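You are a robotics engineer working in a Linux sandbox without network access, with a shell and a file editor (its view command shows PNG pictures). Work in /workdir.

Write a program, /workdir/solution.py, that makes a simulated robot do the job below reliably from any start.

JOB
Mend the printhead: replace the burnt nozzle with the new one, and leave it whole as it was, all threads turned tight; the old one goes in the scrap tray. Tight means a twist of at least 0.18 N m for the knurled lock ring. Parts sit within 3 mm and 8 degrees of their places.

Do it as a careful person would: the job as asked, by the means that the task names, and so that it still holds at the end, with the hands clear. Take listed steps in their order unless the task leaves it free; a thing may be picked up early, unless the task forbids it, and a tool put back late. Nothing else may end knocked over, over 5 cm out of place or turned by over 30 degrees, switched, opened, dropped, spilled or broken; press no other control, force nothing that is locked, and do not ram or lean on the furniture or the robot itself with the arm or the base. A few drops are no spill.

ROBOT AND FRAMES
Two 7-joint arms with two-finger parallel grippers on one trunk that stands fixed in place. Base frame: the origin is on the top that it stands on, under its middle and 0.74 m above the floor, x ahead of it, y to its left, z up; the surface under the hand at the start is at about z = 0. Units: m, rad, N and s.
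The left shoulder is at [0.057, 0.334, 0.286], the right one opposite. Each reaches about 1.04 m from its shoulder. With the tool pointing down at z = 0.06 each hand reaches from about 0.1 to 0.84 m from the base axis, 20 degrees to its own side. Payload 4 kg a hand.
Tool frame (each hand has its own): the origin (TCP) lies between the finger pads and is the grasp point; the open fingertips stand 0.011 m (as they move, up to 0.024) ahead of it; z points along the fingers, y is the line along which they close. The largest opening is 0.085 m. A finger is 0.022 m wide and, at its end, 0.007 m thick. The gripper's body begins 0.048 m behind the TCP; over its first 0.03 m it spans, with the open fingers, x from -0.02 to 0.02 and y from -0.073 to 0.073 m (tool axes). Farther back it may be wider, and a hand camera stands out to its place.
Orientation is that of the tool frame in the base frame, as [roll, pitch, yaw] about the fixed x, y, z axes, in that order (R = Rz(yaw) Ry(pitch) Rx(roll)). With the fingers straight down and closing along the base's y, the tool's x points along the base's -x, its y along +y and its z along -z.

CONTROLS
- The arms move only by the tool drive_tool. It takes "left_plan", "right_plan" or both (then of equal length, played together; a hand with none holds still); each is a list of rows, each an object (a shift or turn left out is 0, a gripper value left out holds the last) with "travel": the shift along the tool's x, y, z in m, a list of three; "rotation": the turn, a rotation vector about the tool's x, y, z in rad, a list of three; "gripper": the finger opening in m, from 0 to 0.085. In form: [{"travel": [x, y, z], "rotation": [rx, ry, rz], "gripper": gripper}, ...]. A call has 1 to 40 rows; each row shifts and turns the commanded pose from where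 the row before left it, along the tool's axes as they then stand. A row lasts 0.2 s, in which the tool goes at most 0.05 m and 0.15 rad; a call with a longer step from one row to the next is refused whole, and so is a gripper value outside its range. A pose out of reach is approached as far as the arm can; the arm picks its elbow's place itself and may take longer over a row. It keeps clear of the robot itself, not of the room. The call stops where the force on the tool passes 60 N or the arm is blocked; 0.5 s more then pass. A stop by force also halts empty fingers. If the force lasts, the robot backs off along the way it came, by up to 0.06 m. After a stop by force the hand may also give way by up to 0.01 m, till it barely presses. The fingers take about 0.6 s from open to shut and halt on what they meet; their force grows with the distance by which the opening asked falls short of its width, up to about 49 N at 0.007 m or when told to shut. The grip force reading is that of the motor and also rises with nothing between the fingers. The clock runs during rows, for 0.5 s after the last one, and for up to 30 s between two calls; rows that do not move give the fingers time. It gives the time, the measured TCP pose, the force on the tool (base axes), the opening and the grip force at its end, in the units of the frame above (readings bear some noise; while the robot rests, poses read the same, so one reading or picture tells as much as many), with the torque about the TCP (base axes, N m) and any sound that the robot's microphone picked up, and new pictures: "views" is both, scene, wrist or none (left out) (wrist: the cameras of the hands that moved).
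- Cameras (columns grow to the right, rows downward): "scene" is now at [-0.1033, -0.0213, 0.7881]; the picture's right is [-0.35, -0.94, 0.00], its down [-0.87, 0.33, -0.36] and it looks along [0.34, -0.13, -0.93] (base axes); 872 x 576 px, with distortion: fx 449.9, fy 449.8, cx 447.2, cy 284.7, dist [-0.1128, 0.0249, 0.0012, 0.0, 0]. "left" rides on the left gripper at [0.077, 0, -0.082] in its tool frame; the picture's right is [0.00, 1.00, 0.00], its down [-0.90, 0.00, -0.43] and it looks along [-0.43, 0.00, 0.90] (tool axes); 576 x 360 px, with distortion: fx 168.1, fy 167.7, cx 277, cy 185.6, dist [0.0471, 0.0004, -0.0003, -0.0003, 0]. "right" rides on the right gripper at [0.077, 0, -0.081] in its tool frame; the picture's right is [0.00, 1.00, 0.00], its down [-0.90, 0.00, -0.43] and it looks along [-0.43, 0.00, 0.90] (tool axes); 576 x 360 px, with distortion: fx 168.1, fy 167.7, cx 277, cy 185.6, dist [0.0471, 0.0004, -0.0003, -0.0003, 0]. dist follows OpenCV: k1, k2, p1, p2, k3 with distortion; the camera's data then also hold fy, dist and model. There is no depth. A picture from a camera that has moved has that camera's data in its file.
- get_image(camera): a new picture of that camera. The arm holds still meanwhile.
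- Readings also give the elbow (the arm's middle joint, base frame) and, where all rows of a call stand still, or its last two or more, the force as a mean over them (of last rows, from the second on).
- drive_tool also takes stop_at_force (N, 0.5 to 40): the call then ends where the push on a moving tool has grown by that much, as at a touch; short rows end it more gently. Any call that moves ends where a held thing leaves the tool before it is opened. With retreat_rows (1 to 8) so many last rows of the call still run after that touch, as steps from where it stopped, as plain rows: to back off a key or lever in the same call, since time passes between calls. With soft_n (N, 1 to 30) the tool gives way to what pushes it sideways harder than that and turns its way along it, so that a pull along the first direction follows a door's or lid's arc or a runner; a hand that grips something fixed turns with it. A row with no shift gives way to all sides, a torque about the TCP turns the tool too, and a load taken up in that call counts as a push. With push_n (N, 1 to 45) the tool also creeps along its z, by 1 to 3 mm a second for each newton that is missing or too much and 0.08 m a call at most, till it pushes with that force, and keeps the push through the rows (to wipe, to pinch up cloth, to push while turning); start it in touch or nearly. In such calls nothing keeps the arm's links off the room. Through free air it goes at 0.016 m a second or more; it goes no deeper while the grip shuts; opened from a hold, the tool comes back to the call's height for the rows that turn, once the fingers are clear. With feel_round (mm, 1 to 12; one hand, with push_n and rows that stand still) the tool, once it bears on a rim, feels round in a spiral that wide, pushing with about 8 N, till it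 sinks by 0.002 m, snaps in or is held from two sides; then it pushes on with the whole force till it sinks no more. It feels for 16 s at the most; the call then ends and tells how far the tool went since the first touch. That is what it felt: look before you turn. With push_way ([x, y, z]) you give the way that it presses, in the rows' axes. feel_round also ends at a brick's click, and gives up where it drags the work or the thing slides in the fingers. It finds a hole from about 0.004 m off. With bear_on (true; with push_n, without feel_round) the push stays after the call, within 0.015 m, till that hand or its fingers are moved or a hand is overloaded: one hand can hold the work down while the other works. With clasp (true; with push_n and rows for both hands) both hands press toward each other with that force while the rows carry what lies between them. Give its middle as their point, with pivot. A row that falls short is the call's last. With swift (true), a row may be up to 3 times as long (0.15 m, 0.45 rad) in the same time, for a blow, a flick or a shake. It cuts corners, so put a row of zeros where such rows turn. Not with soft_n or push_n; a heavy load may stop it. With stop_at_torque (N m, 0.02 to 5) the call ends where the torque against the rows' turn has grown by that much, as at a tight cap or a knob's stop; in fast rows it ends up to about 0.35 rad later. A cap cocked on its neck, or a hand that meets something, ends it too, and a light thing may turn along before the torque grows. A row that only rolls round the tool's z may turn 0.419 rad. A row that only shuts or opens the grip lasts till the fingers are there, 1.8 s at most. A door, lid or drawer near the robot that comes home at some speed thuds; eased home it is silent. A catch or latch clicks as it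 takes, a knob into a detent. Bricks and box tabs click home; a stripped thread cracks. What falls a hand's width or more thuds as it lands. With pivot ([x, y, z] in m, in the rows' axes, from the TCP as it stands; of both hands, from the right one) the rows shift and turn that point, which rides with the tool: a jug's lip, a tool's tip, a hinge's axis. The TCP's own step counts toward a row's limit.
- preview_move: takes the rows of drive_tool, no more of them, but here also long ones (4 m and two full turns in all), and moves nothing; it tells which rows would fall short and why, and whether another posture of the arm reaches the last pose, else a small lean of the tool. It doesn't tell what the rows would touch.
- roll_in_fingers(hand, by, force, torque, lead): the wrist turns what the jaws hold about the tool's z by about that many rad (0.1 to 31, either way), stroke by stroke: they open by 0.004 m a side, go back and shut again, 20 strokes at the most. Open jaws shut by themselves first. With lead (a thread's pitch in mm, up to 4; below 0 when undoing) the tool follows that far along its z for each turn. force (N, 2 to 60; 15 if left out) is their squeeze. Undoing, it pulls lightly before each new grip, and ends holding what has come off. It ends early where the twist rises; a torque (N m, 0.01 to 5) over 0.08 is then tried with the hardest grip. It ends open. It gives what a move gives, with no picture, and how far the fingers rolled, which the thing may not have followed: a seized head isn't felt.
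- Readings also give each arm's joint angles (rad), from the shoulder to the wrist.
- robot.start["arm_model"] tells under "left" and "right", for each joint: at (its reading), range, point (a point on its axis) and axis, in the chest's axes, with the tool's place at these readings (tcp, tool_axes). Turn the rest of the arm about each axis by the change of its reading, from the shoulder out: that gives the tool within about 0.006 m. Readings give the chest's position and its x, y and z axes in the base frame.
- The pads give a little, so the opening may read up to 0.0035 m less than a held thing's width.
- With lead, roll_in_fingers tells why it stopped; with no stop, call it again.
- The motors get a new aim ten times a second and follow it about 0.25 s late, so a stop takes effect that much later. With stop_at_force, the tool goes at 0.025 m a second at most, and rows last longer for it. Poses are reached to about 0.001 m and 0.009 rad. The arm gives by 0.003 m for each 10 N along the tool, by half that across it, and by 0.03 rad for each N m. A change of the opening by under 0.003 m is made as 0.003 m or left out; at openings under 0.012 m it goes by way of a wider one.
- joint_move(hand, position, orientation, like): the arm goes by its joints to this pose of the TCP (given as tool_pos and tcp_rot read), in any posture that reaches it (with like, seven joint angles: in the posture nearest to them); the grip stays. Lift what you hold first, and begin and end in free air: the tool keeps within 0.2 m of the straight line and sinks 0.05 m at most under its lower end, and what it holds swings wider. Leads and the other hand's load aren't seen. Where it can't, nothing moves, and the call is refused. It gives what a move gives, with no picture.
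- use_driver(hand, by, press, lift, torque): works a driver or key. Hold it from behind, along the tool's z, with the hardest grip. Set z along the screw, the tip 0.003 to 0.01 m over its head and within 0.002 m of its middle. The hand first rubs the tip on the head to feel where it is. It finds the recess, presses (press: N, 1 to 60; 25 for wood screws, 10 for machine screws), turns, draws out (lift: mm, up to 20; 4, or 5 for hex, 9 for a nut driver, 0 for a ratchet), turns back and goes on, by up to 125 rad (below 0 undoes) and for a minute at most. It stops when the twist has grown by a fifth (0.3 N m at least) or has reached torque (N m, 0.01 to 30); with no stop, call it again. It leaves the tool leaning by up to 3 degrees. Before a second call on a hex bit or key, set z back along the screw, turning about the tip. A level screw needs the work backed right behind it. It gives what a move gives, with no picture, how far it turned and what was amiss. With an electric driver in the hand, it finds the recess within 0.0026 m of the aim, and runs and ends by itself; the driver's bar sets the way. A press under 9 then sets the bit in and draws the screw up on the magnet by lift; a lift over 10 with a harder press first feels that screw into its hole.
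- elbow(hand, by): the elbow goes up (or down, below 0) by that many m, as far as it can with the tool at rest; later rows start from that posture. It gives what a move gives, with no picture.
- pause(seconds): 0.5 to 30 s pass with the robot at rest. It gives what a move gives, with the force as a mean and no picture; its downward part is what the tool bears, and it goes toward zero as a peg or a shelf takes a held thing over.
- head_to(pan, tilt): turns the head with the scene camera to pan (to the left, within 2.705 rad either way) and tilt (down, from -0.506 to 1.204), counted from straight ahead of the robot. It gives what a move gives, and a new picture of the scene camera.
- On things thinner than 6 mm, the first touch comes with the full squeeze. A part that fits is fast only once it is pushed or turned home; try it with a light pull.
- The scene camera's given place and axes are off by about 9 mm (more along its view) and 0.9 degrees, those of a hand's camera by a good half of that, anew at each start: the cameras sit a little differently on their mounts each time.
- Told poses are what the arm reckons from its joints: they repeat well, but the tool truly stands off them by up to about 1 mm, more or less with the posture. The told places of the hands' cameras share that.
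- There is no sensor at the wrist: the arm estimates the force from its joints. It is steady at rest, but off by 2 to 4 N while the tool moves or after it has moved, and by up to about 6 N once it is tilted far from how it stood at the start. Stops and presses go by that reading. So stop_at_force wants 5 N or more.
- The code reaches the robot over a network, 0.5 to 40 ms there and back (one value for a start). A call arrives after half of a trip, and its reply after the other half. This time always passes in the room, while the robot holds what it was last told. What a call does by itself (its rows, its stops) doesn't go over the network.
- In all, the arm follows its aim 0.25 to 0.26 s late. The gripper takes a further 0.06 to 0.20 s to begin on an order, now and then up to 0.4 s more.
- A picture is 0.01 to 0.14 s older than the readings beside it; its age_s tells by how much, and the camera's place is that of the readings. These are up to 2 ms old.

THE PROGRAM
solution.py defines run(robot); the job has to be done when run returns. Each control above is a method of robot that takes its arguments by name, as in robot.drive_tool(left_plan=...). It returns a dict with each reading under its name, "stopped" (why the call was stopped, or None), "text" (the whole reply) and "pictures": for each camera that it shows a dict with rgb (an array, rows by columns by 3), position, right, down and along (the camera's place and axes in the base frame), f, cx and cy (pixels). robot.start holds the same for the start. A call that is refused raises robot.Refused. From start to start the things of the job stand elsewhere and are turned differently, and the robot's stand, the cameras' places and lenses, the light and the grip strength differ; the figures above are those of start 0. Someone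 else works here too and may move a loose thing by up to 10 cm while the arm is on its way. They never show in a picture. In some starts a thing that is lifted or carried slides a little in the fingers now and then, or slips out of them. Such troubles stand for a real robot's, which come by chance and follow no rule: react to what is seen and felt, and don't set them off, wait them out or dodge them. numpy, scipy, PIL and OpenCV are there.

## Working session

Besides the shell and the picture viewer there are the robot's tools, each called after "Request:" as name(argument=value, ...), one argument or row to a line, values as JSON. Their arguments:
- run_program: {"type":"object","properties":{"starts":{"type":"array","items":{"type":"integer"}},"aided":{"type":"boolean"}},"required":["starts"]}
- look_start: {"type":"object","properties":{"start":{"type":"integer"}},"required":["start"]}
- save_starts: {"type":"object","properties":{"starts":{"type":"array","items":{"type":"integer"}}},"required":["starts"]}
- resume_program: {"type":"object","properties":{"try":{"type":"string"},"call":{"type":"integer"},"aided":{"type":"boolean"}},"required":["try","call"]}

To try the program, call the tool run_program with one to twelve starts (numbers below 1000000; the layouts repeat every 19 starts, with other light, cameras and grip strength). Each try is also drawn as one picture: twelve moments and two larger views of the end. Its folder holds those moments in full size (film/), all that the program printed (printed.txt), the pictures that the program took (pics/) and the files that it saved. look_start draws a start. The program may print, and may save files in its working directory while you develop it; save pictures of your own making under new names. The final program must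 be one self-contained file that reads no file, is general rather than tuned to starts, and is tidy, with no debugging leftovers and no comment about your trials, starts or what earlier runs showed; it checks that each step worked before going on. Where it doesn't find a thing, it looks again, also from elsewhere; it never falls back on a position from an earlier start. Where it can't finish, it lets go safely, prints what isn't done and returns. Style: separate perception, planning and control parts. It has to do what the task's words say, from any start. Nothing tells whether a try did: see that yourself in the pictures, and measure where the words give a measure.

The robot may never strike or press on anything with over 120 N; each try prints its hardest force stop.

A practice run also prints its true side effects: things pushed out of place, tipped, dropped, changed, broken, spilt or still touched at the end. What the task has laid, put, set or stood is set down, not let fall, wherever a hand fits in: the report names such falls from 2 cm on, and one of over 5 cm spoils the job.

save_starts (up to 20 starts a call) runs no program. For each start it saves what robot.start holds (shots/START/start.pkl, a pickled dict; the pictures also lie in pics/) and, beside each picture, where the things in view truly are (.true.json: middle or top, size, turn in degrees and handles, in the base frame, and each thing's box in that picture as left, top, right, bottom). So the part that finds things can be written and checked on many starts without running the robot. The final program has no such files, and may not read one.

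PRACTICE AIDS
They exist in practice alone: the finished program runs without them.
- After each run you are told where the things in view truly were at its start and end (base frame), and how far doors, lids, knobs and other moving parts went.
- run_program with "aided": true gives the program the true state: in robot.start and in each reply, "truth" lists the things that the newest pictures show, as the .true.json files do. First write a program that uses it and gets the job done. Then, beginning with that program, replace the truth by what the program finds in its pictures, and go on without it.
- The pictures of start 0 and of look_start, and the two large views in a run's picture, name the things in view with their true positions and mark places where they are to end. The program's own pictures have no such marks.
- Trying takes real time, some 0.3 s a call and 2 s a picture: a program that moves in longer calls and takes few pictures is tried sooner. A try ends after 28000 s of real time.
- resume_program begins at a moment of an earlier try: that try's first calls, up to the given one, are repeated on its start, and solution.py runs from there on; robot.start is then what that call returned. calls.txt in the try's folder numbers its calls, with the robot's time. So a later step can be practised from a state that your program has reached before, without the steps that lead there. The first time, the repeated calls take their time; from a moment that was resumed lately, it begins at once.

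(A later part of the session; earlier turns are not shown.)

```bash
cd /workdir && cat src/30_planning.py src/40_control.py
```

```text
# ============================================================================
# Planning
# ============================================================================

TABLE = block(Pose(np.zeros(3)), (-2, -2, -1), (2, 2, 0))
MAST = [Cylinder(Pose(vec(0, 0, 0)), 0.047, 0.06),
        block(Pose(np.zeros(3)), (-0.12, -0.024, 0.06), (0.043, 0.024, 0.115)),
        Cylinder(Pose(vec(-0.042, 0, 0.1)), 0.024, 0.8)]


def tips_ahead(opening):
    """How far the fingertips stand ahead of the TCP at this opening."""
    link = 0.05715
    return 0.024 - link + math.sqrt(link ** 2 - (opening / 2 - 0.0062) ** 2)


def hand_spheres(opening):
    """Spheres (x, y, z, radius in the tool frame) that fill fingers, gripper and camera."""
    tip, half = tips_ahead(opening), opening / 2
    spheres = []
    for side in (-1, 1):
        for back, x in itertools.product((0.0035, 0.011, 0.019, 0.027), (-0.0075, 0.0, 0.0075)):
            spheres.append((x, side * (half + 0.0035), tip - back, 0.0037))
        for x in (-0.004, 0.004):
            spheres.append((x, side * (half + 0.007), tip - 0.022, 0.007))
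        spheres.append((0, side * (half + 0.010), tip - 0.036, 0.013))
        spheres.append((0, side * (half + 0.014), tip - 0.052, 0.017))
        spheres.append((0, side * (half / 2 + 0.031), -0.066, 0.021))
        spheres.append((0, side * (half / 4 + 0.042), -0.088, 0.021))
        spheres.append((0.058, side * 0.024, -0.175, 0.025))
    spheres += [(0, 0, z, 0.045) for z in (-0.105, -0.14, -0.18, -0.22, -0.265, -0.31)]
    spheres += [(0.08, 0, -0.092, 0.023), (0.055, 0, -0.11, 0.02)]
    return np.array(spheres)


def clearance(centres, radii, obstacles):
    """The least gap between spheres (..., n, 3) and obstacles, for each set of spheres."""
    gap = np.full(centres.shape[:-2], np.inf)
    for obstacle in obstacles:
        gap = np.minimum(gap, (obstacle.distance(centres) - radii).min(-1))
    return gap


@dataclass
class Spheres:
    centres: np.ndarray
    radii: np.ndarray

    def distance(self, points):
        apart = np.linalg.norm(points[..., None, :] - self.centres, axis=-1)
        return (apart - self.radii).min(-1)


def split_zyz(matrices):
    """Angles a, b, c with matrix = Rz(a) Ry(b) Rz(c) and a within a quarter turn of zero."""
    m = matrices
    a = np.arctan2(m[:, 1, 2], m[:, 0, 2])
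    b = np.arccos(np.clip(m[:, 2, 2], -1, 1))
    c = np.arctan2(m[:, 2, 1], -m[:, 2, 0])
    flip = np.abs(a) > np.pi / 2
    return np.where(flip, wrap(a + np.pi), a), np.where(flip, -b, b), np.where(flip, wrap(c + np.pi), c)


class ArmModel:
    """Kinematics of one arm. Plans use the posture in which the elbow is highest."""

    MARGINS = vec(0.05, 0.15, 0.1, 0.06, 0.1, 0.08, 0.3)

    def __init__(self, model, chest):
        self.model, self.chest = model, np.array(chest)
        self.limits = np.array(model["range"])
        tool, joints, axes = self.forward(np.zeros(7))
        self.signs = np.sign(axes.sum(1))
        self.shoulder = vec(*joints[0, :2], joints[1, 2])
        self.upper, self.fore, self.wrist = np.diff([*joints[[1, 3, 5], 2], tool.p[2]])
        self.tool_at_zero = tool.R
        self.pillar = Cylinder(Pose(self.shoulder * (1, 1, 0)), 0.05, self.shoulder[2] + 0.05)

    def forward(self, angles):
        """The tool's pose, and a point and the axis of each joint."""
        frame, joints, axes = Pose(self.chest), [], []
        for angle, at, point, axis in zip(angles, *(self.model[k] for k in ("at", "point", "axis"))):
            point, axis = np.array(point), unit(np.array(axis))
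            joints.append(frame.apply(point))
            axes.append(frame.R @ axis)
            R = turn(axis * (angle - at))
            frame = frame @ Pose(point - R @ point, R)
        tool = frame @ Pose(np.array(self.model["tcp"]), np.array(self.model["tool_axes"]).T)
        return tool, np.array(joints), np.array(axes)

    def solve(self, positions, orientations):
        """Joint angles, elbows and wrists for many poses, and whether each is in reach."""
        wrists = positions - self.wrist * orientations[:, :, 2]
        line = wrists - self.shoulder
        span = np.linalg.norm(line, axis=1, keepdims=True)
        ahead = (self.upper ** 2 - self.fore ** 2 + span ** 2) / (2 * span)
        aside = np.sqrt(np.maximum(self.upper ** 2 - ahead ** 2, 1e-6))
        line = line / span
        elbows = self.shoulder + ahead * line + aside * unit(UP - line[:, 2:] * line)
        upper, fore = unit(elbows - self.shoulder), unit(wrists - elbows)
        hinge = unit(np.cross(upper, fore))
        forearm = np.stack([np.cross(hinge, fore), hinge, fore], -1)
        heading = np.arctan2(-hinge[:, 0], hinge[:, 1])
        raised = np.arctan2(upper[:, 0] * np.cos(heading) + upper[:, 1] * np.sin(heading), upper[:, 2])
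        bend = np.arccos(np.clip((upper * fore).sum(1), -1, 1))
        wrist = split_zyz(forearm.transpose(0, 2, 1) @ orientations @ self.tool_at_zero.T)
        angles = np.stack([heading, raised, 0 * bend, bend, *wrist], 1) * self.signs
        within = (angles > self.limits[:, 0] + self.MARGINS) & (angles < self.limits[:, 1] - self.MARGINS)
        return angles, elbows, wrists, within.all(1) & (bend > 0.4)

    def posture(self, pose):
        return self.solve(pose.p[None], pose.R[None])[0][0]

    def link_spheres(self, elbows, wrists):
        steps = np.linspace(0, 1, 6)[None, 1:, None]
        upper = self.shoulder + steps * (elbows - self.shoulder)[:, None]
        fore = elbows[:, None] + steps * (wrists - elbows)[:, None]
        return np.concatenate([upper, fore], 1), np.full(10, 0.052)

    def body(self, angles, opening):
        """The whole arm as an obstacle for the other one."""
        tool, joints, _ = self.forward(angles)
        links, radii = self.link_spheres(joints[3][None], joints[5][None])
        hand = hand_spheres(opening)
        hand = np.vstack([hand[hand[:, 3] > 0.015], (0, 0, -0.01, 0.04)])
        return Spheres(np.vstack([links[0], tool.apply(hand[:, :3])]), np.r_[radii, hand[:, 3]] + 0.01)

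    def heading(self, pose):
        """Where the wrist lies, seen from the shoulder."""
        line = pose.p - self.wrist * pose.axis - self.shoulder
        return math.atan2(line[1], line[0])

    def outward(self, position, twist=0.0):
        """Fingers down with the last joint at `twist` from the middle of its range."""
        pose = hand_pose(position, 0.0)
        return hand_pose(position, self.heading(pose) + np.pi + twist)

    def describe(self, pose):
        """A pose as its slant from fingers-down and its twist from the outward turn."""
        slant = swing(-UP, pose.axis)
        level = turn(-slant) @ pose.R @ FINGERS_DOWN
        return slant, wrap(math.atan2(level[1, 0], level[0, 0]) - self.heading(pose) - np.pi)


class Planner:
    """Finds clear poses and paths for one arm among the given obstacles."""

    def __init__(self, arm, obstacles, opening, load=None):
        self.arm, self.obstacles = arm, obstacles
        self.spheres = hand_spheres(opening)
        if load is not None:
            self.spheres = np.vstack([self.spheres, load])

    def room(self, poses):
        """The gap that hand and arm leave at each pose; -1 where it is out of reach."""
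        positions = np.array([pose.p for pose in poses])
        orientations = np.array([pose.R for pose in poses])
        _, elbows, wrists, in_reach = self.arm.solve(positions, orientations)
        gap = np.full(len(poses), -1.0)
        if in_reach.any():
            hand = positions[in_reach, None] + self.spheres[:, :3] @ orientations[in_reach].transpose(0, 2, 1)
            links = self.arm.link_spheres(elbows[in_reach], wrists[in_reach])
            gap[in_reach] = np.minimum(clearance(hand, self.spheres[:, 3], self.obstacles + [self.arm.pillar]),
                                       clearance(*links, self.obstacles))
        return gap

    def path(self, start, goal, margin=0.015):
        """The lowest clear way: up, across while the hand turns, and down. None if there is none."""
        ends = self.room([start, goal])
        if ends[1] < -0.002:
            return None
        best, best_room = None, 0.0
        top = max(start.p[2], goal.p[2])
        heights = [None, top] + [h for h in (0.09, 0.13, 0.17, 0.21, 0.26, 0.32) if h > top + 0.01]
        for height, bulge in itertools.product(heights, (0.0, 0.06, -0.06, 0.13, -0.13)):
            poses = self._candidate(start, goal, height, bulge)
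            places = np.array([pose.p for pose in poses])
            allowed = np.minimum.reduce([ends[0] + 0.15 * np.linalg.norm(places - start.p, axis=1),
                                         ends[1] + 0.15 * np.linalg.norm(places - goal.p, axis=1),
                                         np.full(len(poses), margin)])
            room = self.room(poses)
            if not self._smooth(poses):
                continue
            if (room >= allowed - 0.002).all():
                return poses
            if room.min() > best_room:
                best, best_room = poses, room.min()
        return best

    def _candidate(self, start, goal, height, bulge):
        first, last = start, goal
        if height is not None:
            first, last = (pose.shifted(UP * (height - pose.p[2])) for pose in (start, goal))
        (slant0, twist0), (slant1, twist1) = self.arm.describe(first), self.arm.describe(last)
        aside = bulge * unit(np.cross(UP, last.p - first.p))
        count = 2 + int(max((norm(last.p - first.p) + 2 * abs(bulge)) / 0.02,
                            abs(twist1 - twist0) / 0.1, norm(slant1 - slant0) / 0.06))
        across = []
        for s in np.linspace(0, 1, count)[1:-1]:
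            place = first.p + s * (last.p - first.p) + aside * math.sin(math.pi * s)
            slant = turn(slant0 + s * (slant1 - slant0))
            yaw = self.arm.heading(Pose(place, slant @ FINGERS_DOWN)) + np.pi + twist0 + s * (twist1 - twist0)
            across.append(Pose(place, slant @ about_z(yaw) @ FINGERS_DOWN))
        return straight(start, first, 0.02) + across + [last] + straight(last, goal, 0.02)

    def _smooth(self, poses):
        angles = self.arm.solve(np.array([p.p for p in poses]), np.array([p.R for p in poses]))[0]
        return len(poses) < 2 or np.abs(np.diff(angles, axis=0)).max() < 0.8


def straight(start, goal, step, turn_step=0.12):
    """Poses on the straight line after start, up to goal."""
    shift, rotation = goal.p - start.p, turn_vector(start.R.T @ goal.R)
    count = math.ceil(max(norm(shift) / step, norm(rotation) / turn_step) - 1e-6)
    return [Pose(start.p + shift * k / count, start.R @ turn(rotation * k / count)) for k in range(1, count + 1)]


# ============================================================================
# Control
# ============================================================================


class Rig:
    """The robot, with its newest readings."""

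    def __init__(self, robot):
        self.robot, self.readings = robot, robot.start
        self.hands = {name: Hand(self, name) for name in HANDS}

    def call(self, control, **arguments):
        try:
            reply = getattr(self.robot, control)(**arguments)
        except self.robot.Refused as refusal:
            raise Trouble(f"{control} was refused: {refusal}") from refusal
        if "left_tool_pos" in reply:
            self.readings = reply
        return reply

    def other(self, hand):
        return next(h for h in self.hands.values() if h is not hand)


class Hand:
    """One arm with its gripper. `aim` is the pose that it was last told."""

    def __init__(self, rig, name):
        self.rig, self.name = rig, name
        self.arm = ArmModel(rig.readings["arm_model"][name], rig.readings["chest position"])
        self.aim = self.pose

    def _reading(self, key):
        return self.rig.readings[f"{self.name}_{key}"]

    @property
    def pose(self):
        return Pose(np.array(self._reading("tool_pos")),
                    Rotation.from_euler("xyz", self._reading("tcp_rot")).as_matrix())

    @property
    def force(self):
        return np.array(self._reading("contact_force"))

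    @property
    def opening(self):
        return self._reading("grip_width")

    @property
    def angles(self):
        return np.array(self._reading("joint angles"))

    def _rows(self, poses, step):
        rows, here = [], self.aim
        for pose in poses:
            for there in straight(here, pose, step, 0.14):
                rows.append(({"travel": (here.R.T @ (there.p - here.p)).tolist(),
                              "rotation": turn_vector(here.R.T @ there.R).tolist()}, there))
                here = there
        return rows

    def _drive(self, rows, **options):
        return self.rig.call("drive_tool", **{f"{self.name}_plan": rows}, **options)

    def can_follow(self, poses):
        rows = [row for row, _ in self._rows(poses, 0.04)][:40]
        return not rows or "fall short" not in self.rig.call("preview_move", **{f"{self.name}_plan": rows})["text"]

    def follow(self, poses, step=0.04, **options):
        """Drive through the poses. Returns why the move ended early, or None."""
        rows = self._rows(poses, step)
        for first in range(0, len(rows), 40):
            batch = rows[first:first + 40]
            reply = self._drive([row for row, _ in batch], **options)
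            short = "out of reach" in reply["text"]
            if reply["stopped"] or short:
                self.aim = self.pose
                return reply["stopped"] or "out of reach"
            self.aim = batch[-1][1]
        return None

    def move(self, poses, step=0.04):
        """Drive through free air."""
        stopped = self.follow(poses, step)
        if stopped:
            raise Trouble(f"the {self.name} hand did not get there: {stopped}")

    def settle(self, goal):
        """Go to a pose nearby, taking out on the way what the arm falls short of its aim."""
        if norm(goal.p - self.aim.p) > 0.008:
            self.move([goal.shifted(0.004 * unit(self.aim.p - goal.p))], 0.015)
        self.aim = Pose(self.pose.p, self.aim.R)
        self.move([goal], 0.004)

    def feel(self, shift, force=6.0, step=0.004):
        """Shift till something is touched. Returns whether it was."""
        stopped = self.follow([self.aim.shifted(shift)], step, stop_at_force=force)
        if stopped == "out of reach":
            raise Trouble(f"the {self.name} hand is at the end of its reach")
        return stopped is not None

    def press(self, direction, force, rows=5, **options):
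        """Push with a steady force from where the tool is."""
        way = (self.pose.R.T @ direction).tolist()
        reply = self._drive([{}] * rows, push_n=force, push_way=way, **options)
        self.aim = self.pose
        return reply

    def jump(self, goal):
        """Go by the joints to the pose, in the posture that the plans use."""
        self.rig.call("joint_move", hand=self.name, position=goal.p.tolist(),
                      orientation=Rotation.from_matrix(goal.R).as_euler("xyz").tolist(),
                      like=self.arm.posture(goal).tolist())
        self.aim = goal if norm(self.pose.p - goal.p) < 0.003 else self.pose

    def raise_elbow(self):
        elbow = self.arm.solve(self.pose.p[None], self.pose.R[None])[1][0]
        if norm(elbow - np.array(self._reading("elbow"))) > 0.06:
            self.rig.call("elbow", hand=self.name, by=0.3)

    def set_opening(self, opening):
        self._drive([{"gripper": float(np.clip(opening, 0.0, 0.085))}])

    def roll(self, angle, **options):
        """Turn what is between the fingers. Returns the robot's report."""
        reply = self.rig.call("roll_in_fingers", hand=self.name, by=angle, **options)
        self.aim = self.pose
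        return reply
```

```bash
cd /workdir && cat dev/dbg.py dev/aided1.py dev/sum1.py; cat mont.py lib_dev.py
```

```text
import pickle as _pk
_LOG=open('log.txt','w')
def log(*a):
    print(*a,file=_LOG,flush=True)
def _short(v):
    return ' '.join(f'{x:.4f}' for x in v)
def instrument(rig, verbose=True):
    orig = rig.call
    rig.ncalls = 0
    def call(control, **kw):
        r = orig(control, **kw); rig.ncalls += 1
        extra = [l for l in r['text'].split('\n') if not l.startswith(('left_','right_','chest','head','time','left joints','right joints'))]
        if control in ('get_image',): return r
        h = kw.get('hand') or ('left' if 'left_plan' in kw else 'right' if 'right_plan' in kw else None)
        opts = {k: (np.round(v,3).tolist() if not isinstance(v,(str,bool)) else v) for k,v in kw.items() if not k.endswith('_plan') and k not in('hand','like','orientation','position')}
        if h and h+'_tool_pos' in r:
            log(f"  #{rig.ncalls} {r['time']} {control[:5]} {h[0]} n{len(kw.get(h+'_plan',[]))} {opts or ''} p {_short(r[h+'_tool_pos'])} r {r[h+'_tcp_rot']} F {r[h+'_contact_force']} w {r[h+'_grip_width']} g {r[h+'_grasp_force']} q7 {r[h+'_joint angles'][6]}", str([e.replace('the force on the tool changed by as much as was asked','TOUCH').split('; the commanded')[0] for e in extra])[:300] if extra else '')
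        elif 'short' in r['text']: log(f'  #{rig.ncalls}', control, r['text'][-230:])
        return r
    rig.call = call
def tthing(reply, name):
    for t in reply.get('truth') or []:
        if t['name']==name and 'centre' in t: return t
def run(robot):
    try: run1(robot)
    except Exception as e:
        import traceback; log(traceback.format_exc()); print('EXC',repr(e)[:150])
def run1(robot):
    rig=Rig(robot); instrument(rig); L,Rt=rig.hands['left'],rig.hands['right']
    known={}
    def upd(r):
        for t in r.get('truth') or []:
            if 'centre' in t: known[t['name']]=t
    upd(robot.start)
    npic=[0]
    def look(cam,tag,names=()):
        r=rig.call('get_image',camera=cam); upd(r)
        d=dict(r['pictures'][cam]); d['reading']={k:v for k,v in rig.readings.items() if k not in('pictures','truth')}; d['truth']=r['truth']; d['cam']=cam
        _pk.dump(d,open(f'{npic[0]:02d}_{tag}.pkl','wb')); npic[0]+=1
        for n in names:
            t=tthing(r,n)
            rel=None if t is None or cam=='scene' else np.round((np.array(t['centre'])-rig.hands[cam].pose.p)*1000,1)
            log('LOOK',tag,n,None if t is None else (t['centre'],t['yaw'],t['tilt']),'rel',rel)
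    def tp(n):
        t=known[n]; return Pose(vec(*t['centre'][:2],0),about_z(math.radians(t['yaw'])))
    def park(h):
        s=1 if h is L else -1
        return h.arm.outward(h.arm.shoulder+vec(0.32,s*0.08,0.02))
    for h in (L,Rt): h.jump(park(h))
    look('scene','s')
    P=tp('fan duct')
    def obstacles(h,skip=()):
        lf=tp('printhead leaflet')
        o=[TABLE,*MAST,block(P,(-.065,-.045,0),(.065,.045,.008)),block(P,(-.045,-.027,0),(.045,.027,.066)),
           block(Pose(lf.apply(vec(0,-0.094,0)),lf.R@turn(vec(-0.47,0,0))),(-.21,0,0),(.21,.06,.3)),rig.other(h).arm.body(rig.other(h).angles,0.085)]
        for n,t in known.items():
            if n in skip or n=='printhead leaflet': continue
            o.append(Box(Pose(vec(*t['centre']),about_z(math.radians(t['yaw']))),np.array(t['size'])/2))
        return o
    def travel(h,goal,skip=(),load=None):
        path=Planner(h.arm,obstacles(h,skip),h.opening,load).path(h.aim,goal)
        if path is None: raise Trouble('no path')
        h.move(path); h.raise_elbow()
    M=Rt if P.p[1]>0 else L
    at=lambda p,z,h=None,tw=0.0:(h or M).arm.outward(vec(p[0],p[1],z),tw)
    D,RG,B,N='fan duct','knurled lock ring','burnt nozzle','new nozzle'
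    def spot(h,skip):
        best=None
        for x in np.arange(0.12,0.4,0.02):
            for y in np.arange(-0.3,0.3,0.02):
                pose=at((x,y),0.025,h)
                r=Planner(h.arm,[o for o in obstacles(h,skip) if o is not TABLE],0.07).room([pose])[0]
                c=min(r,0.04)*10-norm(pose.p[:2]-P.p[:2])
                if r>0 and (best is None or c>best[0]): best=(c,pose)
        return best[1].p
    # duct
    travel(M,at(P.p,0.15)); M.set_opening(0.065); M.settle(at(P.p,0.105)); M.set_opening(0.03); look(M.name,'duct_grip',[D])
    [M.follow([M.aim.shifted(UP*0.003)],0.002) for k in range(6)]; M.move([at(P.p,0.17)]); look(M.name,'duct_up',[D])
    sd=spot(M,[D]); travel(M,at(sd,0.055),[D],np.array([[0,0,0.018,0.03]])); look(M.name,'duct_low',[D])
    M.feel(-UP*0.03); M.set_opening(0.065); M.move([at(sd,0.1)]); look(M.name,'duct_down',[D])
    # ring
    travel(M,at(P.p,0.15)); M.set_opening(0.045); M.settle(at(P.p,0.111)); look(M.name,'ring_pre',[RG])
    for i in range(8):
        M.move([M.aim.spun(M.arm.describe(M.aim)[1]*0.999)]); M.move([at(P.p,M.pose.p[2],M,-2.0)]); M.settle(M.aim)
        r=M.roll(-4.0,force=30,lead=-1.0)
        log(M.angles,rig.readings[M.name+'_elbow'])
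        if 'come off' in r['text']: break
    look(M.name,'ring_off',[RG])
    M.move([M.aim.shifted(UP*0.04)],0.01); look(M.name,'ring_up',[RG])
    sr=spot(M,[RG]); travel(M,at(sr,0.04),[RG],np.array([[0,0,0.015,0.016]])); look(M.name,'ring_low',[RG]); log(M.angles)
    M.feel(-UP*0.03); M.set_opening(0.045); M.move([at(sr,0.1)]); look(M.name,'ring_down',[RG])
    # burnt
    H=L
    if H is not M: travel(M,park(M))
    travel(H,at(P.p,0.16,H)); H.set_opening(0.03); H.settle(at(P.p,0.1225,H)); H.set_opening(0.004); look(H.name,'burnt_grip',[B])
    H.move([H.aim.shifted(UP*0.035)],0.01); look(H.name,'burnt_up',[B])
    T=tp('scrap tray').p
    travel(H,at(T,0.085,H),[B],np.array([[0,0,0.035,0.014]])); look(H.name,'burnt_low',[B,'scrap tray'])
    H.feel(-UP*0.04); H.set_opening(0.03); H.move([at(T,0.1,H)]); look(H.name,'burnt_down',[B])
    travel(H,park(H)); look('scene','s',[N])
    # new
    def choose():
        n=np.array(known[N]['centre']); best=None
        for h in (L,Rt):
            pl=Planner(h.arm,obstacles(h,[N]),0.035)
            for tw in np.linspace(-2.4,2.4,17):
                g=at(n,n[2]+0.026,h,tw); r=pl.room([g,g.shifted(UP*0.04)]).min()
                c=min(r,0.015)*100-abs(tw)*0.1
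                if r>0 and (best is None or c>best[0]): best=(c,h,g)
        return best[1:]
    H,g=choose()
    travel(H,g.shifted(UP*0.04)); look(H.name,'new_hover',[N])
    H.set_opening(0.035); n=np.array(known[N]['centre']); g=Pose(n+UP*0.0255,g.R)
    H.settle(g.shifted(UP*0.03)); H.settle(g); look(H.name,'new_pre',[N]); H.set_opening(0.004); look(H.name,'new_grip',[N])
    H.move([g.shifted(UP*0.03)],0.01); look(H.name,'new_up',[N])
    travel(H,at(P.p,0.15,H),[N],np.array([[0,0,0.035,0.014]])); H.settle(at(P.p,0.146,H)); look(H.name,'new_over',[N])
    H.feel(-UP*0.028); look(H.name,'new_in',[N]); H.set_opening(0.03); H.move([at(P.p,0.15,H)]); look(H.name,'new_done',[N])
    if H is not M: travel(H,park(H))
    # ring on
    travel(M,at(sr,0.07)); look(M.name,'ring_hover',[RG]); M.set_opening(0.045); sr=known[RG]['centre']
    M.settle(at(sr,0.0255)); M.set_opening(0.02); M.move([at(sr,0.05)]); look(M.name,'ring_up2',[RG])
    travel(M,at(P.p,0.165,M,2.0),[RG],np.array([[0,0,0.017,0.016]])); M.settle(at(P.p,0.15,M,2.0)); look(M.name,'ring_over',[RG])
    M.feel(-UP*0.045,10); look(M.name,'ring_on',[RG,N])
    if M.pose.p[2]>0.121: M.press(-UP,10,feel_round=3); look(M.name,'ring_felt',[RG,N])
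    M.set_opening(0.04); M.settle(at(P.p,0.1125,M,2.0))
    for i in range(8):
        if i: M.move([M.aim.spun(M.arm.describe(M.aim)[1]*0.999)]); M.move([at(P.p,M.pose.p[2],M,2.0)]); M.settle(M.aim)
        r=M.roll(4.0,force=15,lead=1.0,torque=0.4); look(M.name,'ring_tight',[RG,N])
        if r['stopped'] or 'tight' in r['text']: break
    M.move([M.aim.shifted(UP*0.04)],0.01)
    # duct on
    travel(M,at(sd,0.09)); look(M.name,'duct_hover',[D]); M.set_opening(0.065); sd=known[D]['centre']
    M.settle(at(sd,0.039)); M.set_opening(0.035); M.move([at(sd,0.07)]); look(M.name,'duct_up2',[D])
    travel(M,at(P.p,0.17),[D],np.array([[0,0,0.018,0.03]])); M.settle(at(P.p,0.163)); look(M.name,'duct_over',[D])
    M.feel(-UP*0.065,10); look(M.name,'duct_on',[D])
    M.set_opening(0.065); M.move([at(P.p,0.14)]); M.set_opening(0.024); M.feel(-UP*0.015,8); M.press(-UP,45,rows=8)
    M.move([at(P.p,0.16)]); look(M.name,'duct_done',[D,RG,N])
import sys,re,glob
for d in sorted(glob.glob(sys.argv[1]),key=lambda s:int(s.split('start')[1])):
    L=open(d+'/log.txt').read().split('\n'); out=[]
    for l in L:
        m=re.match(r'LOOK (\w+) .*\), (-?[\d.]+), (\d+)\) rel \[(.*)\]',l.replace('], ','), '))
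        if m and re.match(r'.*(grip|_up|low|over|off)',m.group(1)) and 'scrap' not in l:
            out.append(f"{m.group(1)}:{','.join(str(round(float(x))) for x in m.group(4).split())}"+(f't{m.group(3)}' if int(m.group(3))>1 else ''))
    print(d,' '.join(out))
    prev=None
    for l in L:
        if 'heard' in l or 'left the' in l or 'feel_round' in l:
            f=lambda x:re.search(r'p (\S+ \S+ \S+) .*F (\[.*?\]) w (\S+)',x).groups()
            print('    ',l.split()[0],f(l)[0],f(l)[1],f(l)[2],'prevF',f(prev)[1],l[l.index('q7')+8:][:150])
        if ' F [' in l: prev=l
import sys,pickle,numpy as np,cv2
from PIL import Image
# usage: mont.py out cols scale crop(x0,y0,x1,y1|-) files...
out,cols,sc,crop=sys.argv[1],int(sys.argv[2]),float(sys.argv[3]),sys.argv[4]
ims=[]
for f in sys.argv[5:]:
    a=pickle.load(open(f,'rb'))['rgb'] if f.endswith('.pkl') else np.array(Image.open(f).convert('RGB'))
    if crop!='-':
        x0,y0,x1,y1=map(int,crop.split(',')); a=a[y0:y1,x0:x1]
    a=cv2.resize(a,None,fx=sc,fy=sc,interpolation=cv2.INTER_CUBIC if sc>=1 else cv2.INTER_AREA)
    cv2.putText(a,f.split('/')[-1][:-4],(4,14),cv2.FONT_HERSHEY_SIMPLEX,0.5,(255,0,255),1)
    ims.append(a)
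h=max(i.shape[0] for i in ims); w=max(i.shape[1] for i in ims)
rows=(len(ims)+cols-1)//cols
M=np.zeros((rows*h,cols*w,3),np.uint8)
for k,i in enumerate(ims): M[(k//cols)*h:(k//cols)*h+i.shape[0],(k%cols)*w:(k%cols)*w+i.shape[1]]=i
Image.fromarray(M).save('/workdir/pics/'+out+'.png')
import json,pickle,numpy as np
from PIL import Image
def truth(s):
    out={}
    for c in ['scene','left','right']:
        for t in json.load(open(f'/workdir/shots/{s}/pics/000_{c}.true.json'))['things']:
            if 'top' in t: continue
            out.setdefault(t['name'],dict(t,cam=c))
    return out
```

```bash
cd /workdir && sed -i "s/if 'heard' in l or 'left the' in l or 'feel_round' in l:/if ' F [' in l and ('heard' in l or 'left the' in l or 'feel_round' in l):/" dev/sum1.py && python3 dev/sum1.py 'runs/011_*' | cut -c1-420
```

```text
runs/011_start0 duct_grip:0,0,-18 duct_up:0,0,-18 duct_low:0,-1,-16 ring_off:-1,-1,-19 ring_up:0,-1,-19 ring_low:0,-1,-18 burnt_grip:0,0,-26 burnt_up:0,0,-27 burnt_low:-1,0,-26 new_hover:1,0,-66 new_grip:0,1,-26 new_up:0,0,-27 new_over:0,0,-26 ring_hover:1,-1,-60 ring_up2:0,0,-19 ring_over:-1,-1,-19 duct_hover:0,0,-68 duct_up2:1,1,-19 duct_over:0,0,-18
     #14 0.2901 0.0651 0.1178 [1.4, 0.8, -0.2] 0.0455 prevF [2.3, 5.2, -21.7] 2 ['heard: pop']
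     #155 0.2900 0.0653 0.1327 [-6.3, -11.4, 44.1] 0.022 prevF [1.3, 0.0, 1.1] 1 ['heard: snap']
     #156 0.2904 0.0647 0.1374 [0.8, 0.5, -0.4] 0.0239 prevF [-6.3, -11.4, 44.1] 2 ['stopped in row 1 (right hand): the held thing left the tool']
runs/011_start4 duct_grip:0,0,-18 duct_up:1,0,-18 duct_low:0,0,-18 ring_off:2,0,-18 ring_up:1,0,-18 ring_low:0,-2,-19 burnt_grip:0,1,-26 burnt_up:0,0,-26 burnt_low:1,0,-26 new_hover:-1,0,-66 new_grip:0,1,-26 new_up:1,1,-26 new_over:1,1,-27 ring_hover:2,-1,-64 ring_up2:1,0,-20 ring_over:0,0,-19 duct_hover:0,0,-70 duct_up2:0,0,-18 duct_over:0,0,-18
     #14 0.2405 0.0654 0.1175 [-0.7, 1.1, -0.9] 0.046 prevF [0.2, 6.1, -19.3] 1 ['heard: pop']
     #155 0.2408 0.0662 0.1309 [-5.6, -9.4, 45.2] 0.0279 prevF [-2.3, 0.1, 1.5]  ['heard: snap']
     #156 0.2397 0.0640 0.1389 [-0.1, 0.8, -0.5] 0.0221 prevF [-5.6, -9.4, 45.2] 3 ['stopped in row 1 (right hand): the held thing left the tool']
runs/011_start5 duct_grip:-1,0,-18 duct_up:-1,0,-18 duct_low:-1,0,-19 ring_off:-1,0,-16 ring_up:0,0,-16 ring_low:-2,1,-16 burnt_grip:0,0,-26 burnt_up:-1,0,-27 burnt_low:-1,0,-26 new_hover:0,-1,-67 new_grip:0,0,-26 new_up:-1,0,-26 new_over:-1,-1,-26 ring_hover:-2,0,-63 ring_up2:-1,-1,-20 ring_over:0,1,-20 duct_hover:0,0,-70 duct_up2:-1,0,-18 duct_over:-1,0,-18
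     #14 0.2895 -0.0845 0.1162 [-1.0, 0.6, -1.9] 0.0456 prevF [2.4, 0.4, -20.9] 4 ['heard: pop']
     #151 0.2896 -0.0856 0.1323 [-6.7, 12.4, 45.5] 0.0236 prevF [-1.6, 1.6, 0.6] 8 ['heard: snap']
     #152 0.2897 -0.0841 0.1353 [-1.1, 1.2, -0.8] 0.0224 prevF [-6.7, 12.4, 45.5] 9 ['stopped in row 1 (left hand): the held thing left the tool']
runs/011_start6 duct_grip:0,0,-18 duct_up:0,0,-18 duct_low:0,0,-18 ring_off:0,0,-17 ring_up:0,0,-18 ring_low:1,0,-18 burnt_grip:0,0,-26 burnt_up:0,0,-27 burnt_low:0,0,-26 new_hover:0,0,-69 new_grip:0,0,-26 new_up:0,0,-27 new_over:0,0,-27 ring_hover:1,-1,-63 ring_up2:-11,95,-44 ring_over:-100,-31,-142 duct_hover:-2,0,-69 duct_up2:0,0,-18 duct_over:0,0,-18
     #14 0.2901 -0.0349 0.1177 [2.1, 0.0, -1.1] 0.0451 prevF [2.5, -5.1, -18.2]  ['heard: pop']
     #130 0.2893 -0.0345 0.1318 [-3.8, 10.4, 45.4] 0.0224 prevF [1.9, 0.3, 2.5] 3 ['heard: snap']
     #131 0.2908 -0.0351 0.1392 [0.9, -0.7, -0.1] 0.024 prevF [-3.8, 10.4, 45.4] 4 ['stopped in row 1 (left hand): the held thing left the tool']
runs/011_start8 duct_grip:0,0,-18 duct_up:0,0,-18 duct_low:-1,0,-19 ring_off:0,-1,-19 ring_up:-1,-1,-19 ring_low:-1,1,-19 burnt_grip:-1,1,-26
     #13 0.2906 -0.0347 0.1143 [-1.0, -1.1, 1.3] 0.0452 prevF [1.0, -4.1, -13.2] 1 ['heard: pop']
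     #64 0.2897 -0.0361 0.1584 [-0.8, 1.2, -0.6] 0.0036 prevF [2.1, 1.7, 1.0] 8 ['stopped in row 4 (left hand): the held thing left the tool']
runs/011_start10 duct_grip:0,0,-19 duct_up:0,0,-19 duct_low:0,0,-18 ring_off:1,1,-19 ring_up:1,1,-18 ring_low:0,-1,-19 burnt_grip:0,0,-26 burnt_up:0,0,-26 burnt_low:0,1,-26 new_hover:0,0,-65 new_grip:0,0,-25 new_up:0,0,-26 new_over:1,0,-26 ring_hover:0,0,-63 ring_up2:0,-1,-19 ring_over:0,1,-19 duct_hover:0,0,-70 duct_up2:-1,0,-18 duct_over:0,0,-19
     #13 0.3403 -0.0344 0.1139 [0.0, 0.8, 0.0] 0.0455 prevF [0.4, -4.8, -9.4] 8 ['heard: pop']
     #150 0.3396 -0.0350 0.1320 [-5.3, 9.5, 44.0] 0.024 prevF [0.3, 0.2, 1.2] 7 ['heard: snap']
     #151 0.3405 -0.0341 0.1367 [-0.1, -0.6, -0.1] 0.0225 prevF [-5.3, 9.5, 44.0]  ['stopped in row 1 (left hand): the held thing left the tool']
runs/011_start14 duct_grip:0,0,-19 duct_up:0,0,-19 duct_low:0,0,-18 ring_off:0,0,-17 ring_up:0,0,-16 ring_low:0,0,-17 burnt_grip:0,-1,-26 burnt_up:1,0,-26 burnt_low:1,-1,-26 new_hover:0,0,-70 new_grip:-1,1,-26 new_up:-1,1,-27 new_over:0,1,-26 ring_hover:0,0,-66 ring_up2:0,1,-19 ring_over:0,0,-19 duct_hover:1,0,-69 duct_up2:0,-1,-18 duct_over:0,-1,-18
     #13 0.3403 0.0151 0.1142 [1.5, 1.5, 1.0] 0.0456 prevF [1.9, 3.4, -14.9] 8 ['heard: pop']
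     #154 0.3390 0.0149 0.1321 [-8.4, -10.3, 45.9] 0.0222 prevF [1.4, 1.4, 1.6] 9 ['heard: snap']
runs/011_start15 duct_grip:0,0,-18 duct_up:0,0,-18 duct_low:0,-1,-17 ring_off:0,0,-17 ring_up:0,0,-17 ring_low:0,0,-17 burnt_grip:0,0,-26 burnt_up:0,0,-26 burnt_low:0,1,-26 new_hover:0,0,-68 new_grip:0,-1,-26 new_up:0,0,-26 new_over:0,0,-26 ring_hover:0,1,-63 ring_up2:0,0,-19 ring_over:0,0,-19 duct_hover:0,-1,-68 duct_up2:0,0,-18 duct_over:0,0,-18
     #14 0.2397 -0.0847 0.1162 [0.1, 1.9, -0.8] 0.0459 prevF [2.5, -3.5, -21.4] 6 ['heard: pop']
     #150 0.2387 -0.0854 0.1320 [-6.1, 16.1, 43.7] 0.0225 prevF [-0.3, 1.2, 0.8] 8 ['heard: snap']
```

```bash
cd /workdir && grep -n "LOOK" runs/011_start6/log.txt | cut -c1-200; ls runs/011_start6
```

```text
9:LOOK duct_grip fan duct ([0.29, -0.035, 0.087], -90.0, 0) rel [ -0.3   0.3 -18.3]
17:LOOK duct_up fan duct ([0.29, -0.035, 0.153], -90.0, 0) rel [ -0.4   0.  -18.2]
19:LOOK duct_low fan duct ([0.16, 0.0, 0.037], -105.0, 0) rel [  0.1   0.1 -18.3]
23:LOOK duct_down fan duct ([0.159, 0.0, 0.021], -105.0, 0) rel [ -1.5  -1.1 -79.5]
28:LOOK ring_pre knurled lock ring ([0.29, -0.035, 0.094], -90.0, 0) rel [ -0.3   0.  -16.7]
53:LOOK ring_off knurled lock ring ([0.289, -0.035, 0.103], -30.0, 0) rel [ -0.3  -0.2 -17.3]
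55:LOOK ring_up knurled lock ring ([0.29, -0.035, 0.142], -26.0, 0) rel [  0.5   0.1 -18. ]
57:LOOK ring_low knurled lock ring ([0.201, -0.161, 0.021], -157.0, 1) rel [  0.6   0.  -18.1]
62:LOOK ring_down knurled lock ring ([0.201, -0.161, 0.007], -157.0, 0) rel [  1.2  -1.5 -93.1]
68:LOOK burnt_grip burnt nozzle ([0.29, -0.035, 0.097], -90.0, 0) rel [  0.2   0.1 -26.1]
70:LOOK burnt_up burnt nozzle ([0.29, -0.036, 0.131], -90.0, 0) rel [ -0.3  -0.4 -26.8]
72:LOOK burnt_low burnt nozzle ([0.29, -0.274, 0.058], -101.0, 0) rel [ -0.2   0.4 -26.2]
73:LOOK burnt_low scrap tray ([0.29, -0.275, 0.013], -90.0, 0) rel [ -0.2  -0.6 -71.2]
77:LOOK burnt_down burnt nozzle ([0.29, -0.274, 0.027], -101.0, 1) rel [  0.5   1.1 -72.6]
79:LOOK s new nozzle ([0.249, 0.063, 0.023], -51.0, 0) rel None
81:LOOK new_hover new nozzle ([0.249, 0.063, 0.023], -51.0, 0) rel [ -0.3   0.3 -68.9]
87:LOOK new_pre new nozzle ([0.249, 0.063, 0.023], -51.0, 0) rel [ -0.3  -0.2 -26. ]
89:LOOK new_grip new nozzle ([0.249, 0.063, 0.023], -51.0, 1) rel [ -0.4  -0.2 -26.1]
91:LOOK new_up new nozzle ([0.249, 0.062, 0.052], -51.0, 1) rel [ -0.2  -0.4 -27. ]
94:LOOK new_over new nozzle ([0.29, -0.035, 0.12], -53.0, 1) rel [ -0.2  -0.3 -26.8]
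96:LOOK new_in new nozzle ([0.29, -0.035, 0.097], -53.0, 0) rel [  0.    0.  -25.8]
99:LOOK new_done new nozzle ([0.29, -0.035, 0.097], -53.0, 0) rel [ -0.2  -0.6 -53.9]
101:LOOK ring_hover knurled lock ring ([0.201, -0.161, 0.007], -157.0, 0) rel [  1.1  -1.2 -63.3]
107:LOOK ring_up2 knurled lock ring ([0.189, -0.066, 0.007], -156.0, 0) rel [-11.4  95.3 -43.8]
111:LOOK ring_over knurled lock ring ([0.189, -0.066, 0.007], -156.0, 0) rel [-100.3  -30.8 -142.5]
113:LOOK ring_on knurled lock ring ([0.189, -0.066, 0.007], -156.0, 0) rel [-101.1  -30.6  -99.4]
114:LOOK ring_on new nozzle ([0.29, -0.035, 0.097], -53.0, 0) rel [-0.1  0.4 -9.4]
118:LOOK ring_tight knurled lock ring ([0.189, -0.066, 0.007], -156.0, 0) rel [-100.8  -30.9 -103.7]
119:LOOK ring_tight new nozzle ([0.29, -0.035, 0.097], -53.0, 0) rel [  0.2   0.1 -13.7]
122:LOOK duct_hover fan duct ([0.159, 0.0, 0.021], -105.0, 0) rel [ -1.5  -0.2 -69. ]
128:LOOK duct_up2 fan duct ([0.159, 0.0, 0.052], -105.0, 0) rel [  0.2   0.1 -18.3]
131:LOOK duct_over fan duct ([0.29, -0.034, 0.144], -90.0, 0) rel [ -0.1   0.4 -17.9]
133:LOOK duct_on fan duct ([0.29, -0.035, 0.088], -90.0, 0) rel [  0.1  -0.2 -18.8]
00_s.pkl
01_duct_grip.pkl
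02_duct_up.pkl
03_duct_low.pkl
04_duct_down.pkl
05_ring_pre.pkl
06_ring_off.pkl
07_ring_up.pkl
08_ring_low.pkl
09_ring_down.pkl
10_burnt_grip.pkl
11_burnt_up.pkl
12_burnt_low.pkl
13_burnt_down.pkl
14_s.pkl
15_new_hover.pkl
16_new_pre.pkl
17_new_grip.pkl
18_new_up.pkl
19_new_over.pkl
20_new_in.pkl
21_new_done.pkl
22_ring_hover.pkl
23_ring_up2.pkl
24_ring_over.pkl
25_ring_on.pkl
26_ring_tight.pkl
27_duct_hover.pkl
28_duct_up2.pkl
29_duct_over.pkl
30_duct_on.pkl
calls.txt
film
film.png
log.txt
pics
printed.txt
solution.py
```

```bash
cd /workdir && python3 mont.py a 3 1 - runs/011_start0/{01,04,05,07,09,11,12,14,15,18,19,24}_*.pkl && python3 -c "
from PIL import Image; print(Image.open('pics/a.png').size)"
```

```text
(2616, 2304)
```

View /workdir/pics/a.png

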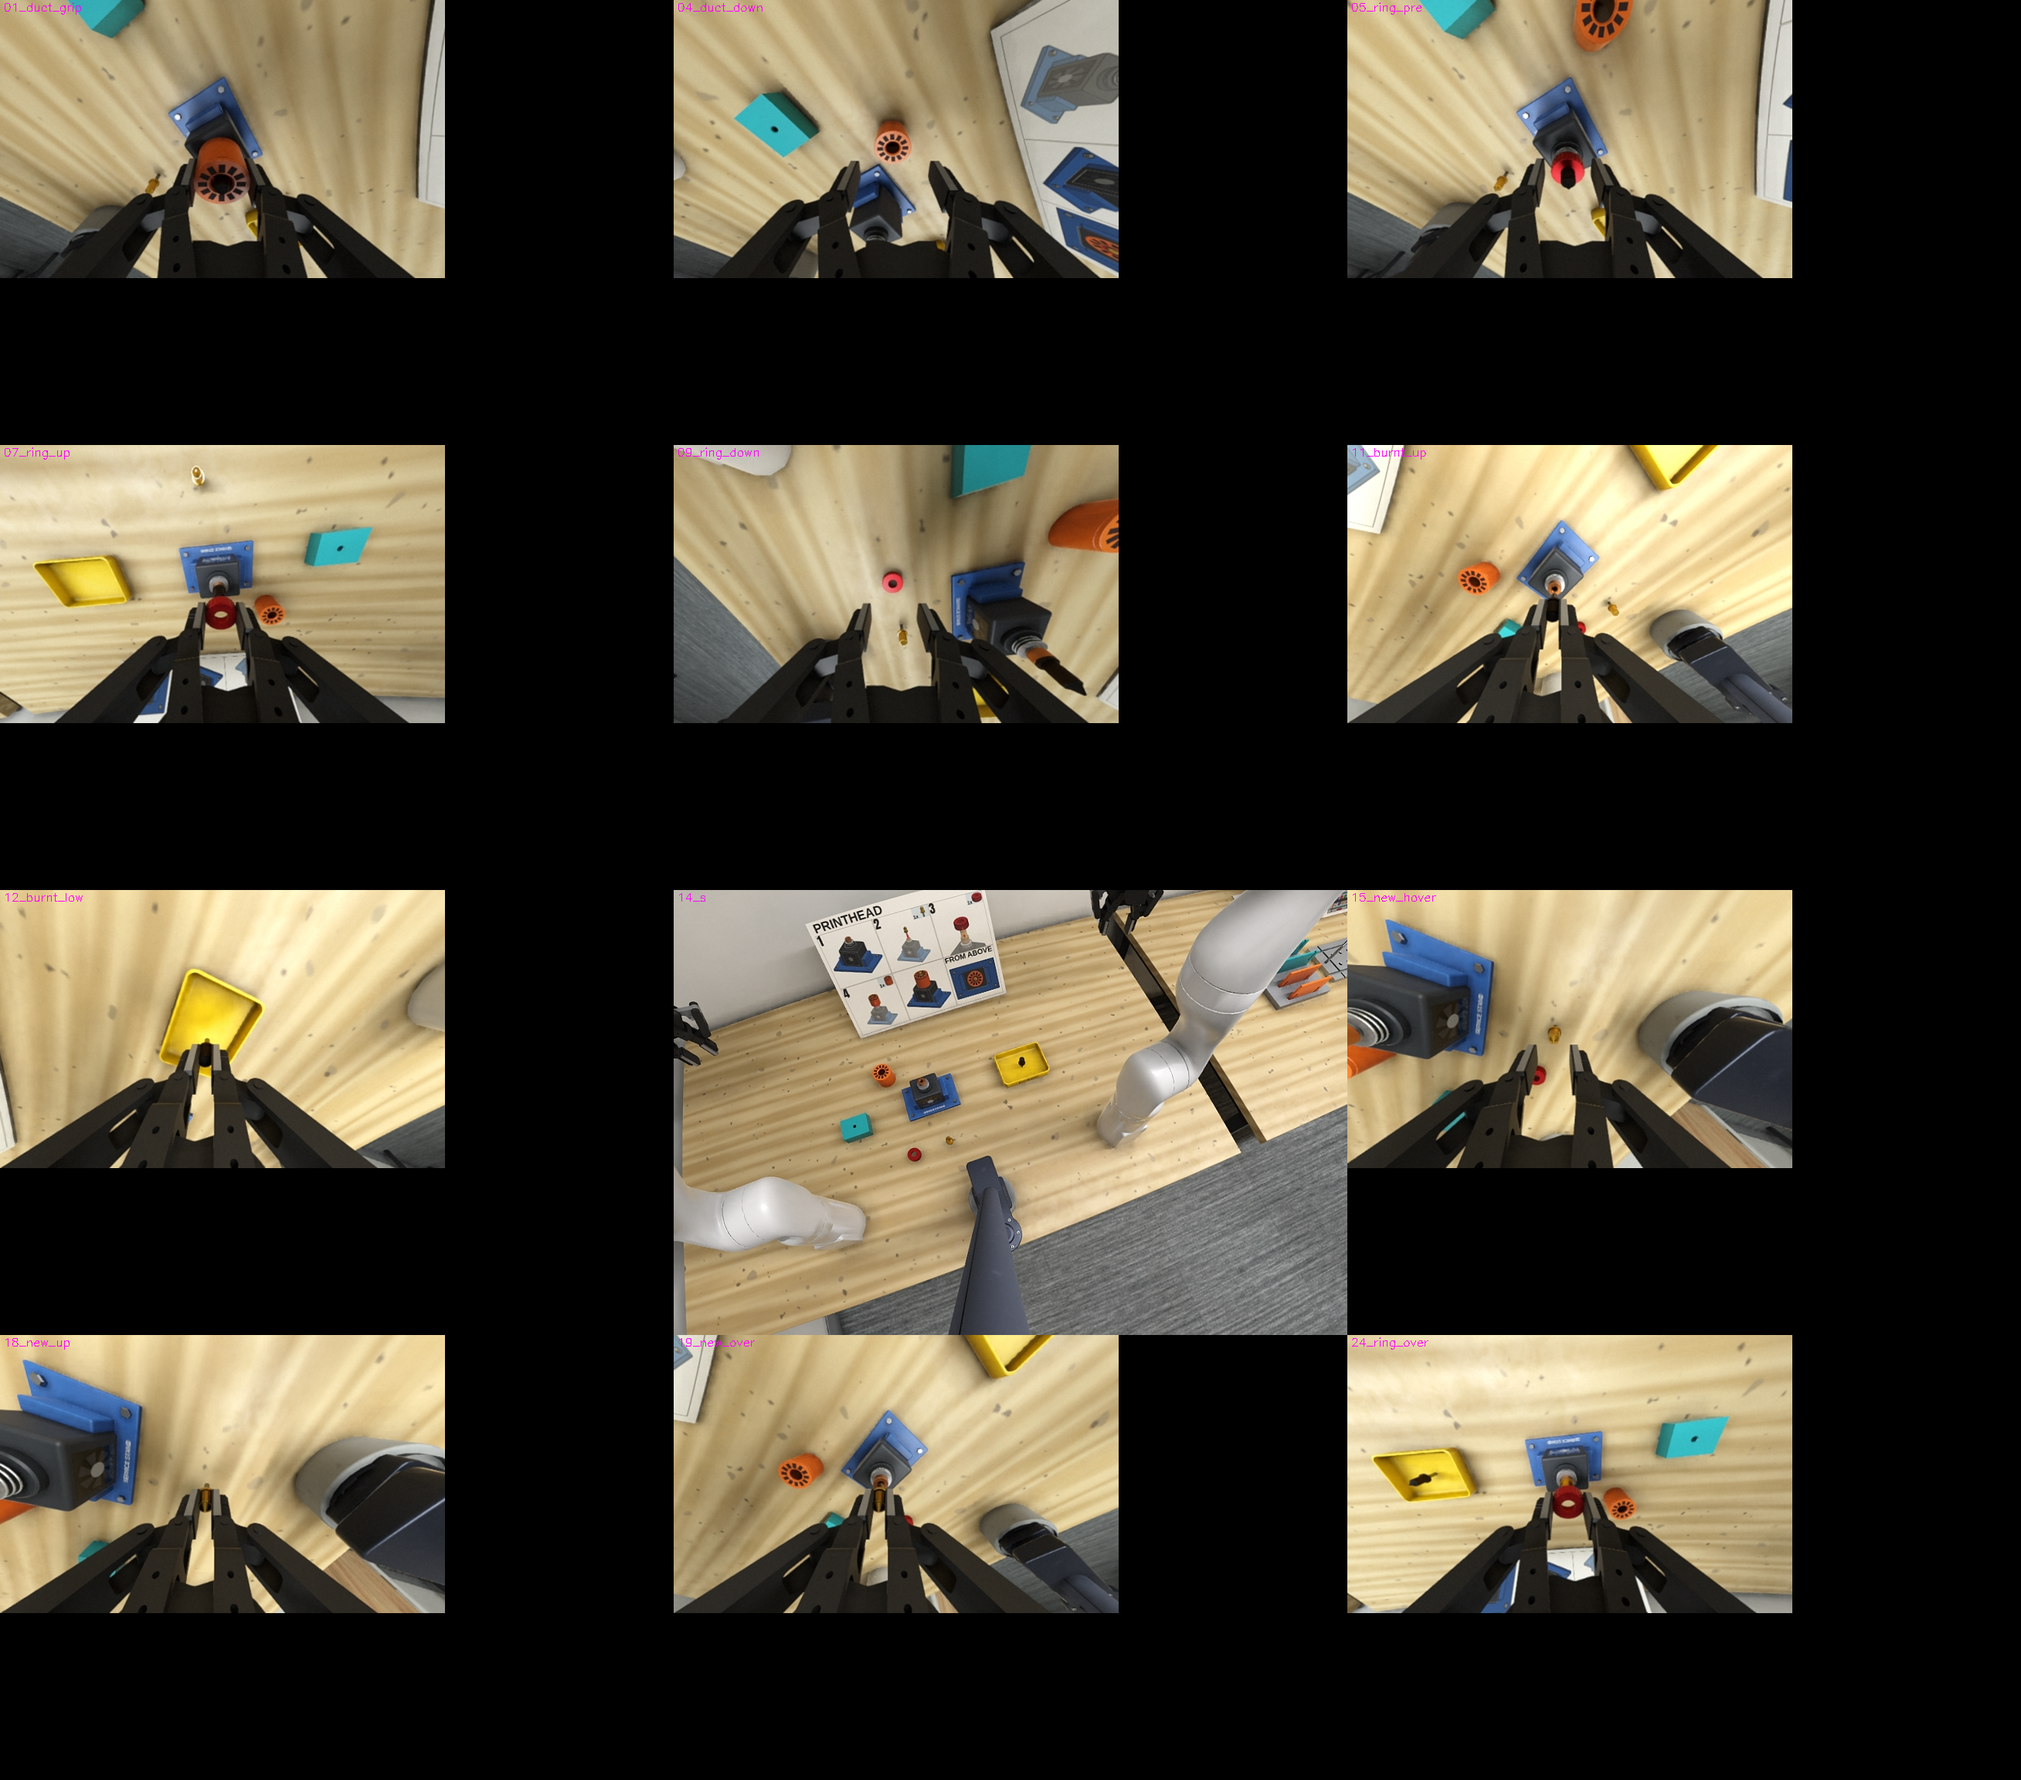

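```bash
cd /workdir && python3 mont.py a 4 0.55 - $(for s in 1 2 3 7 9 11 13 16 21 22 24 26 29 32 33 56; do echo shots/$s/pics/000_scene.png; done)
```

```text
(no output)
```

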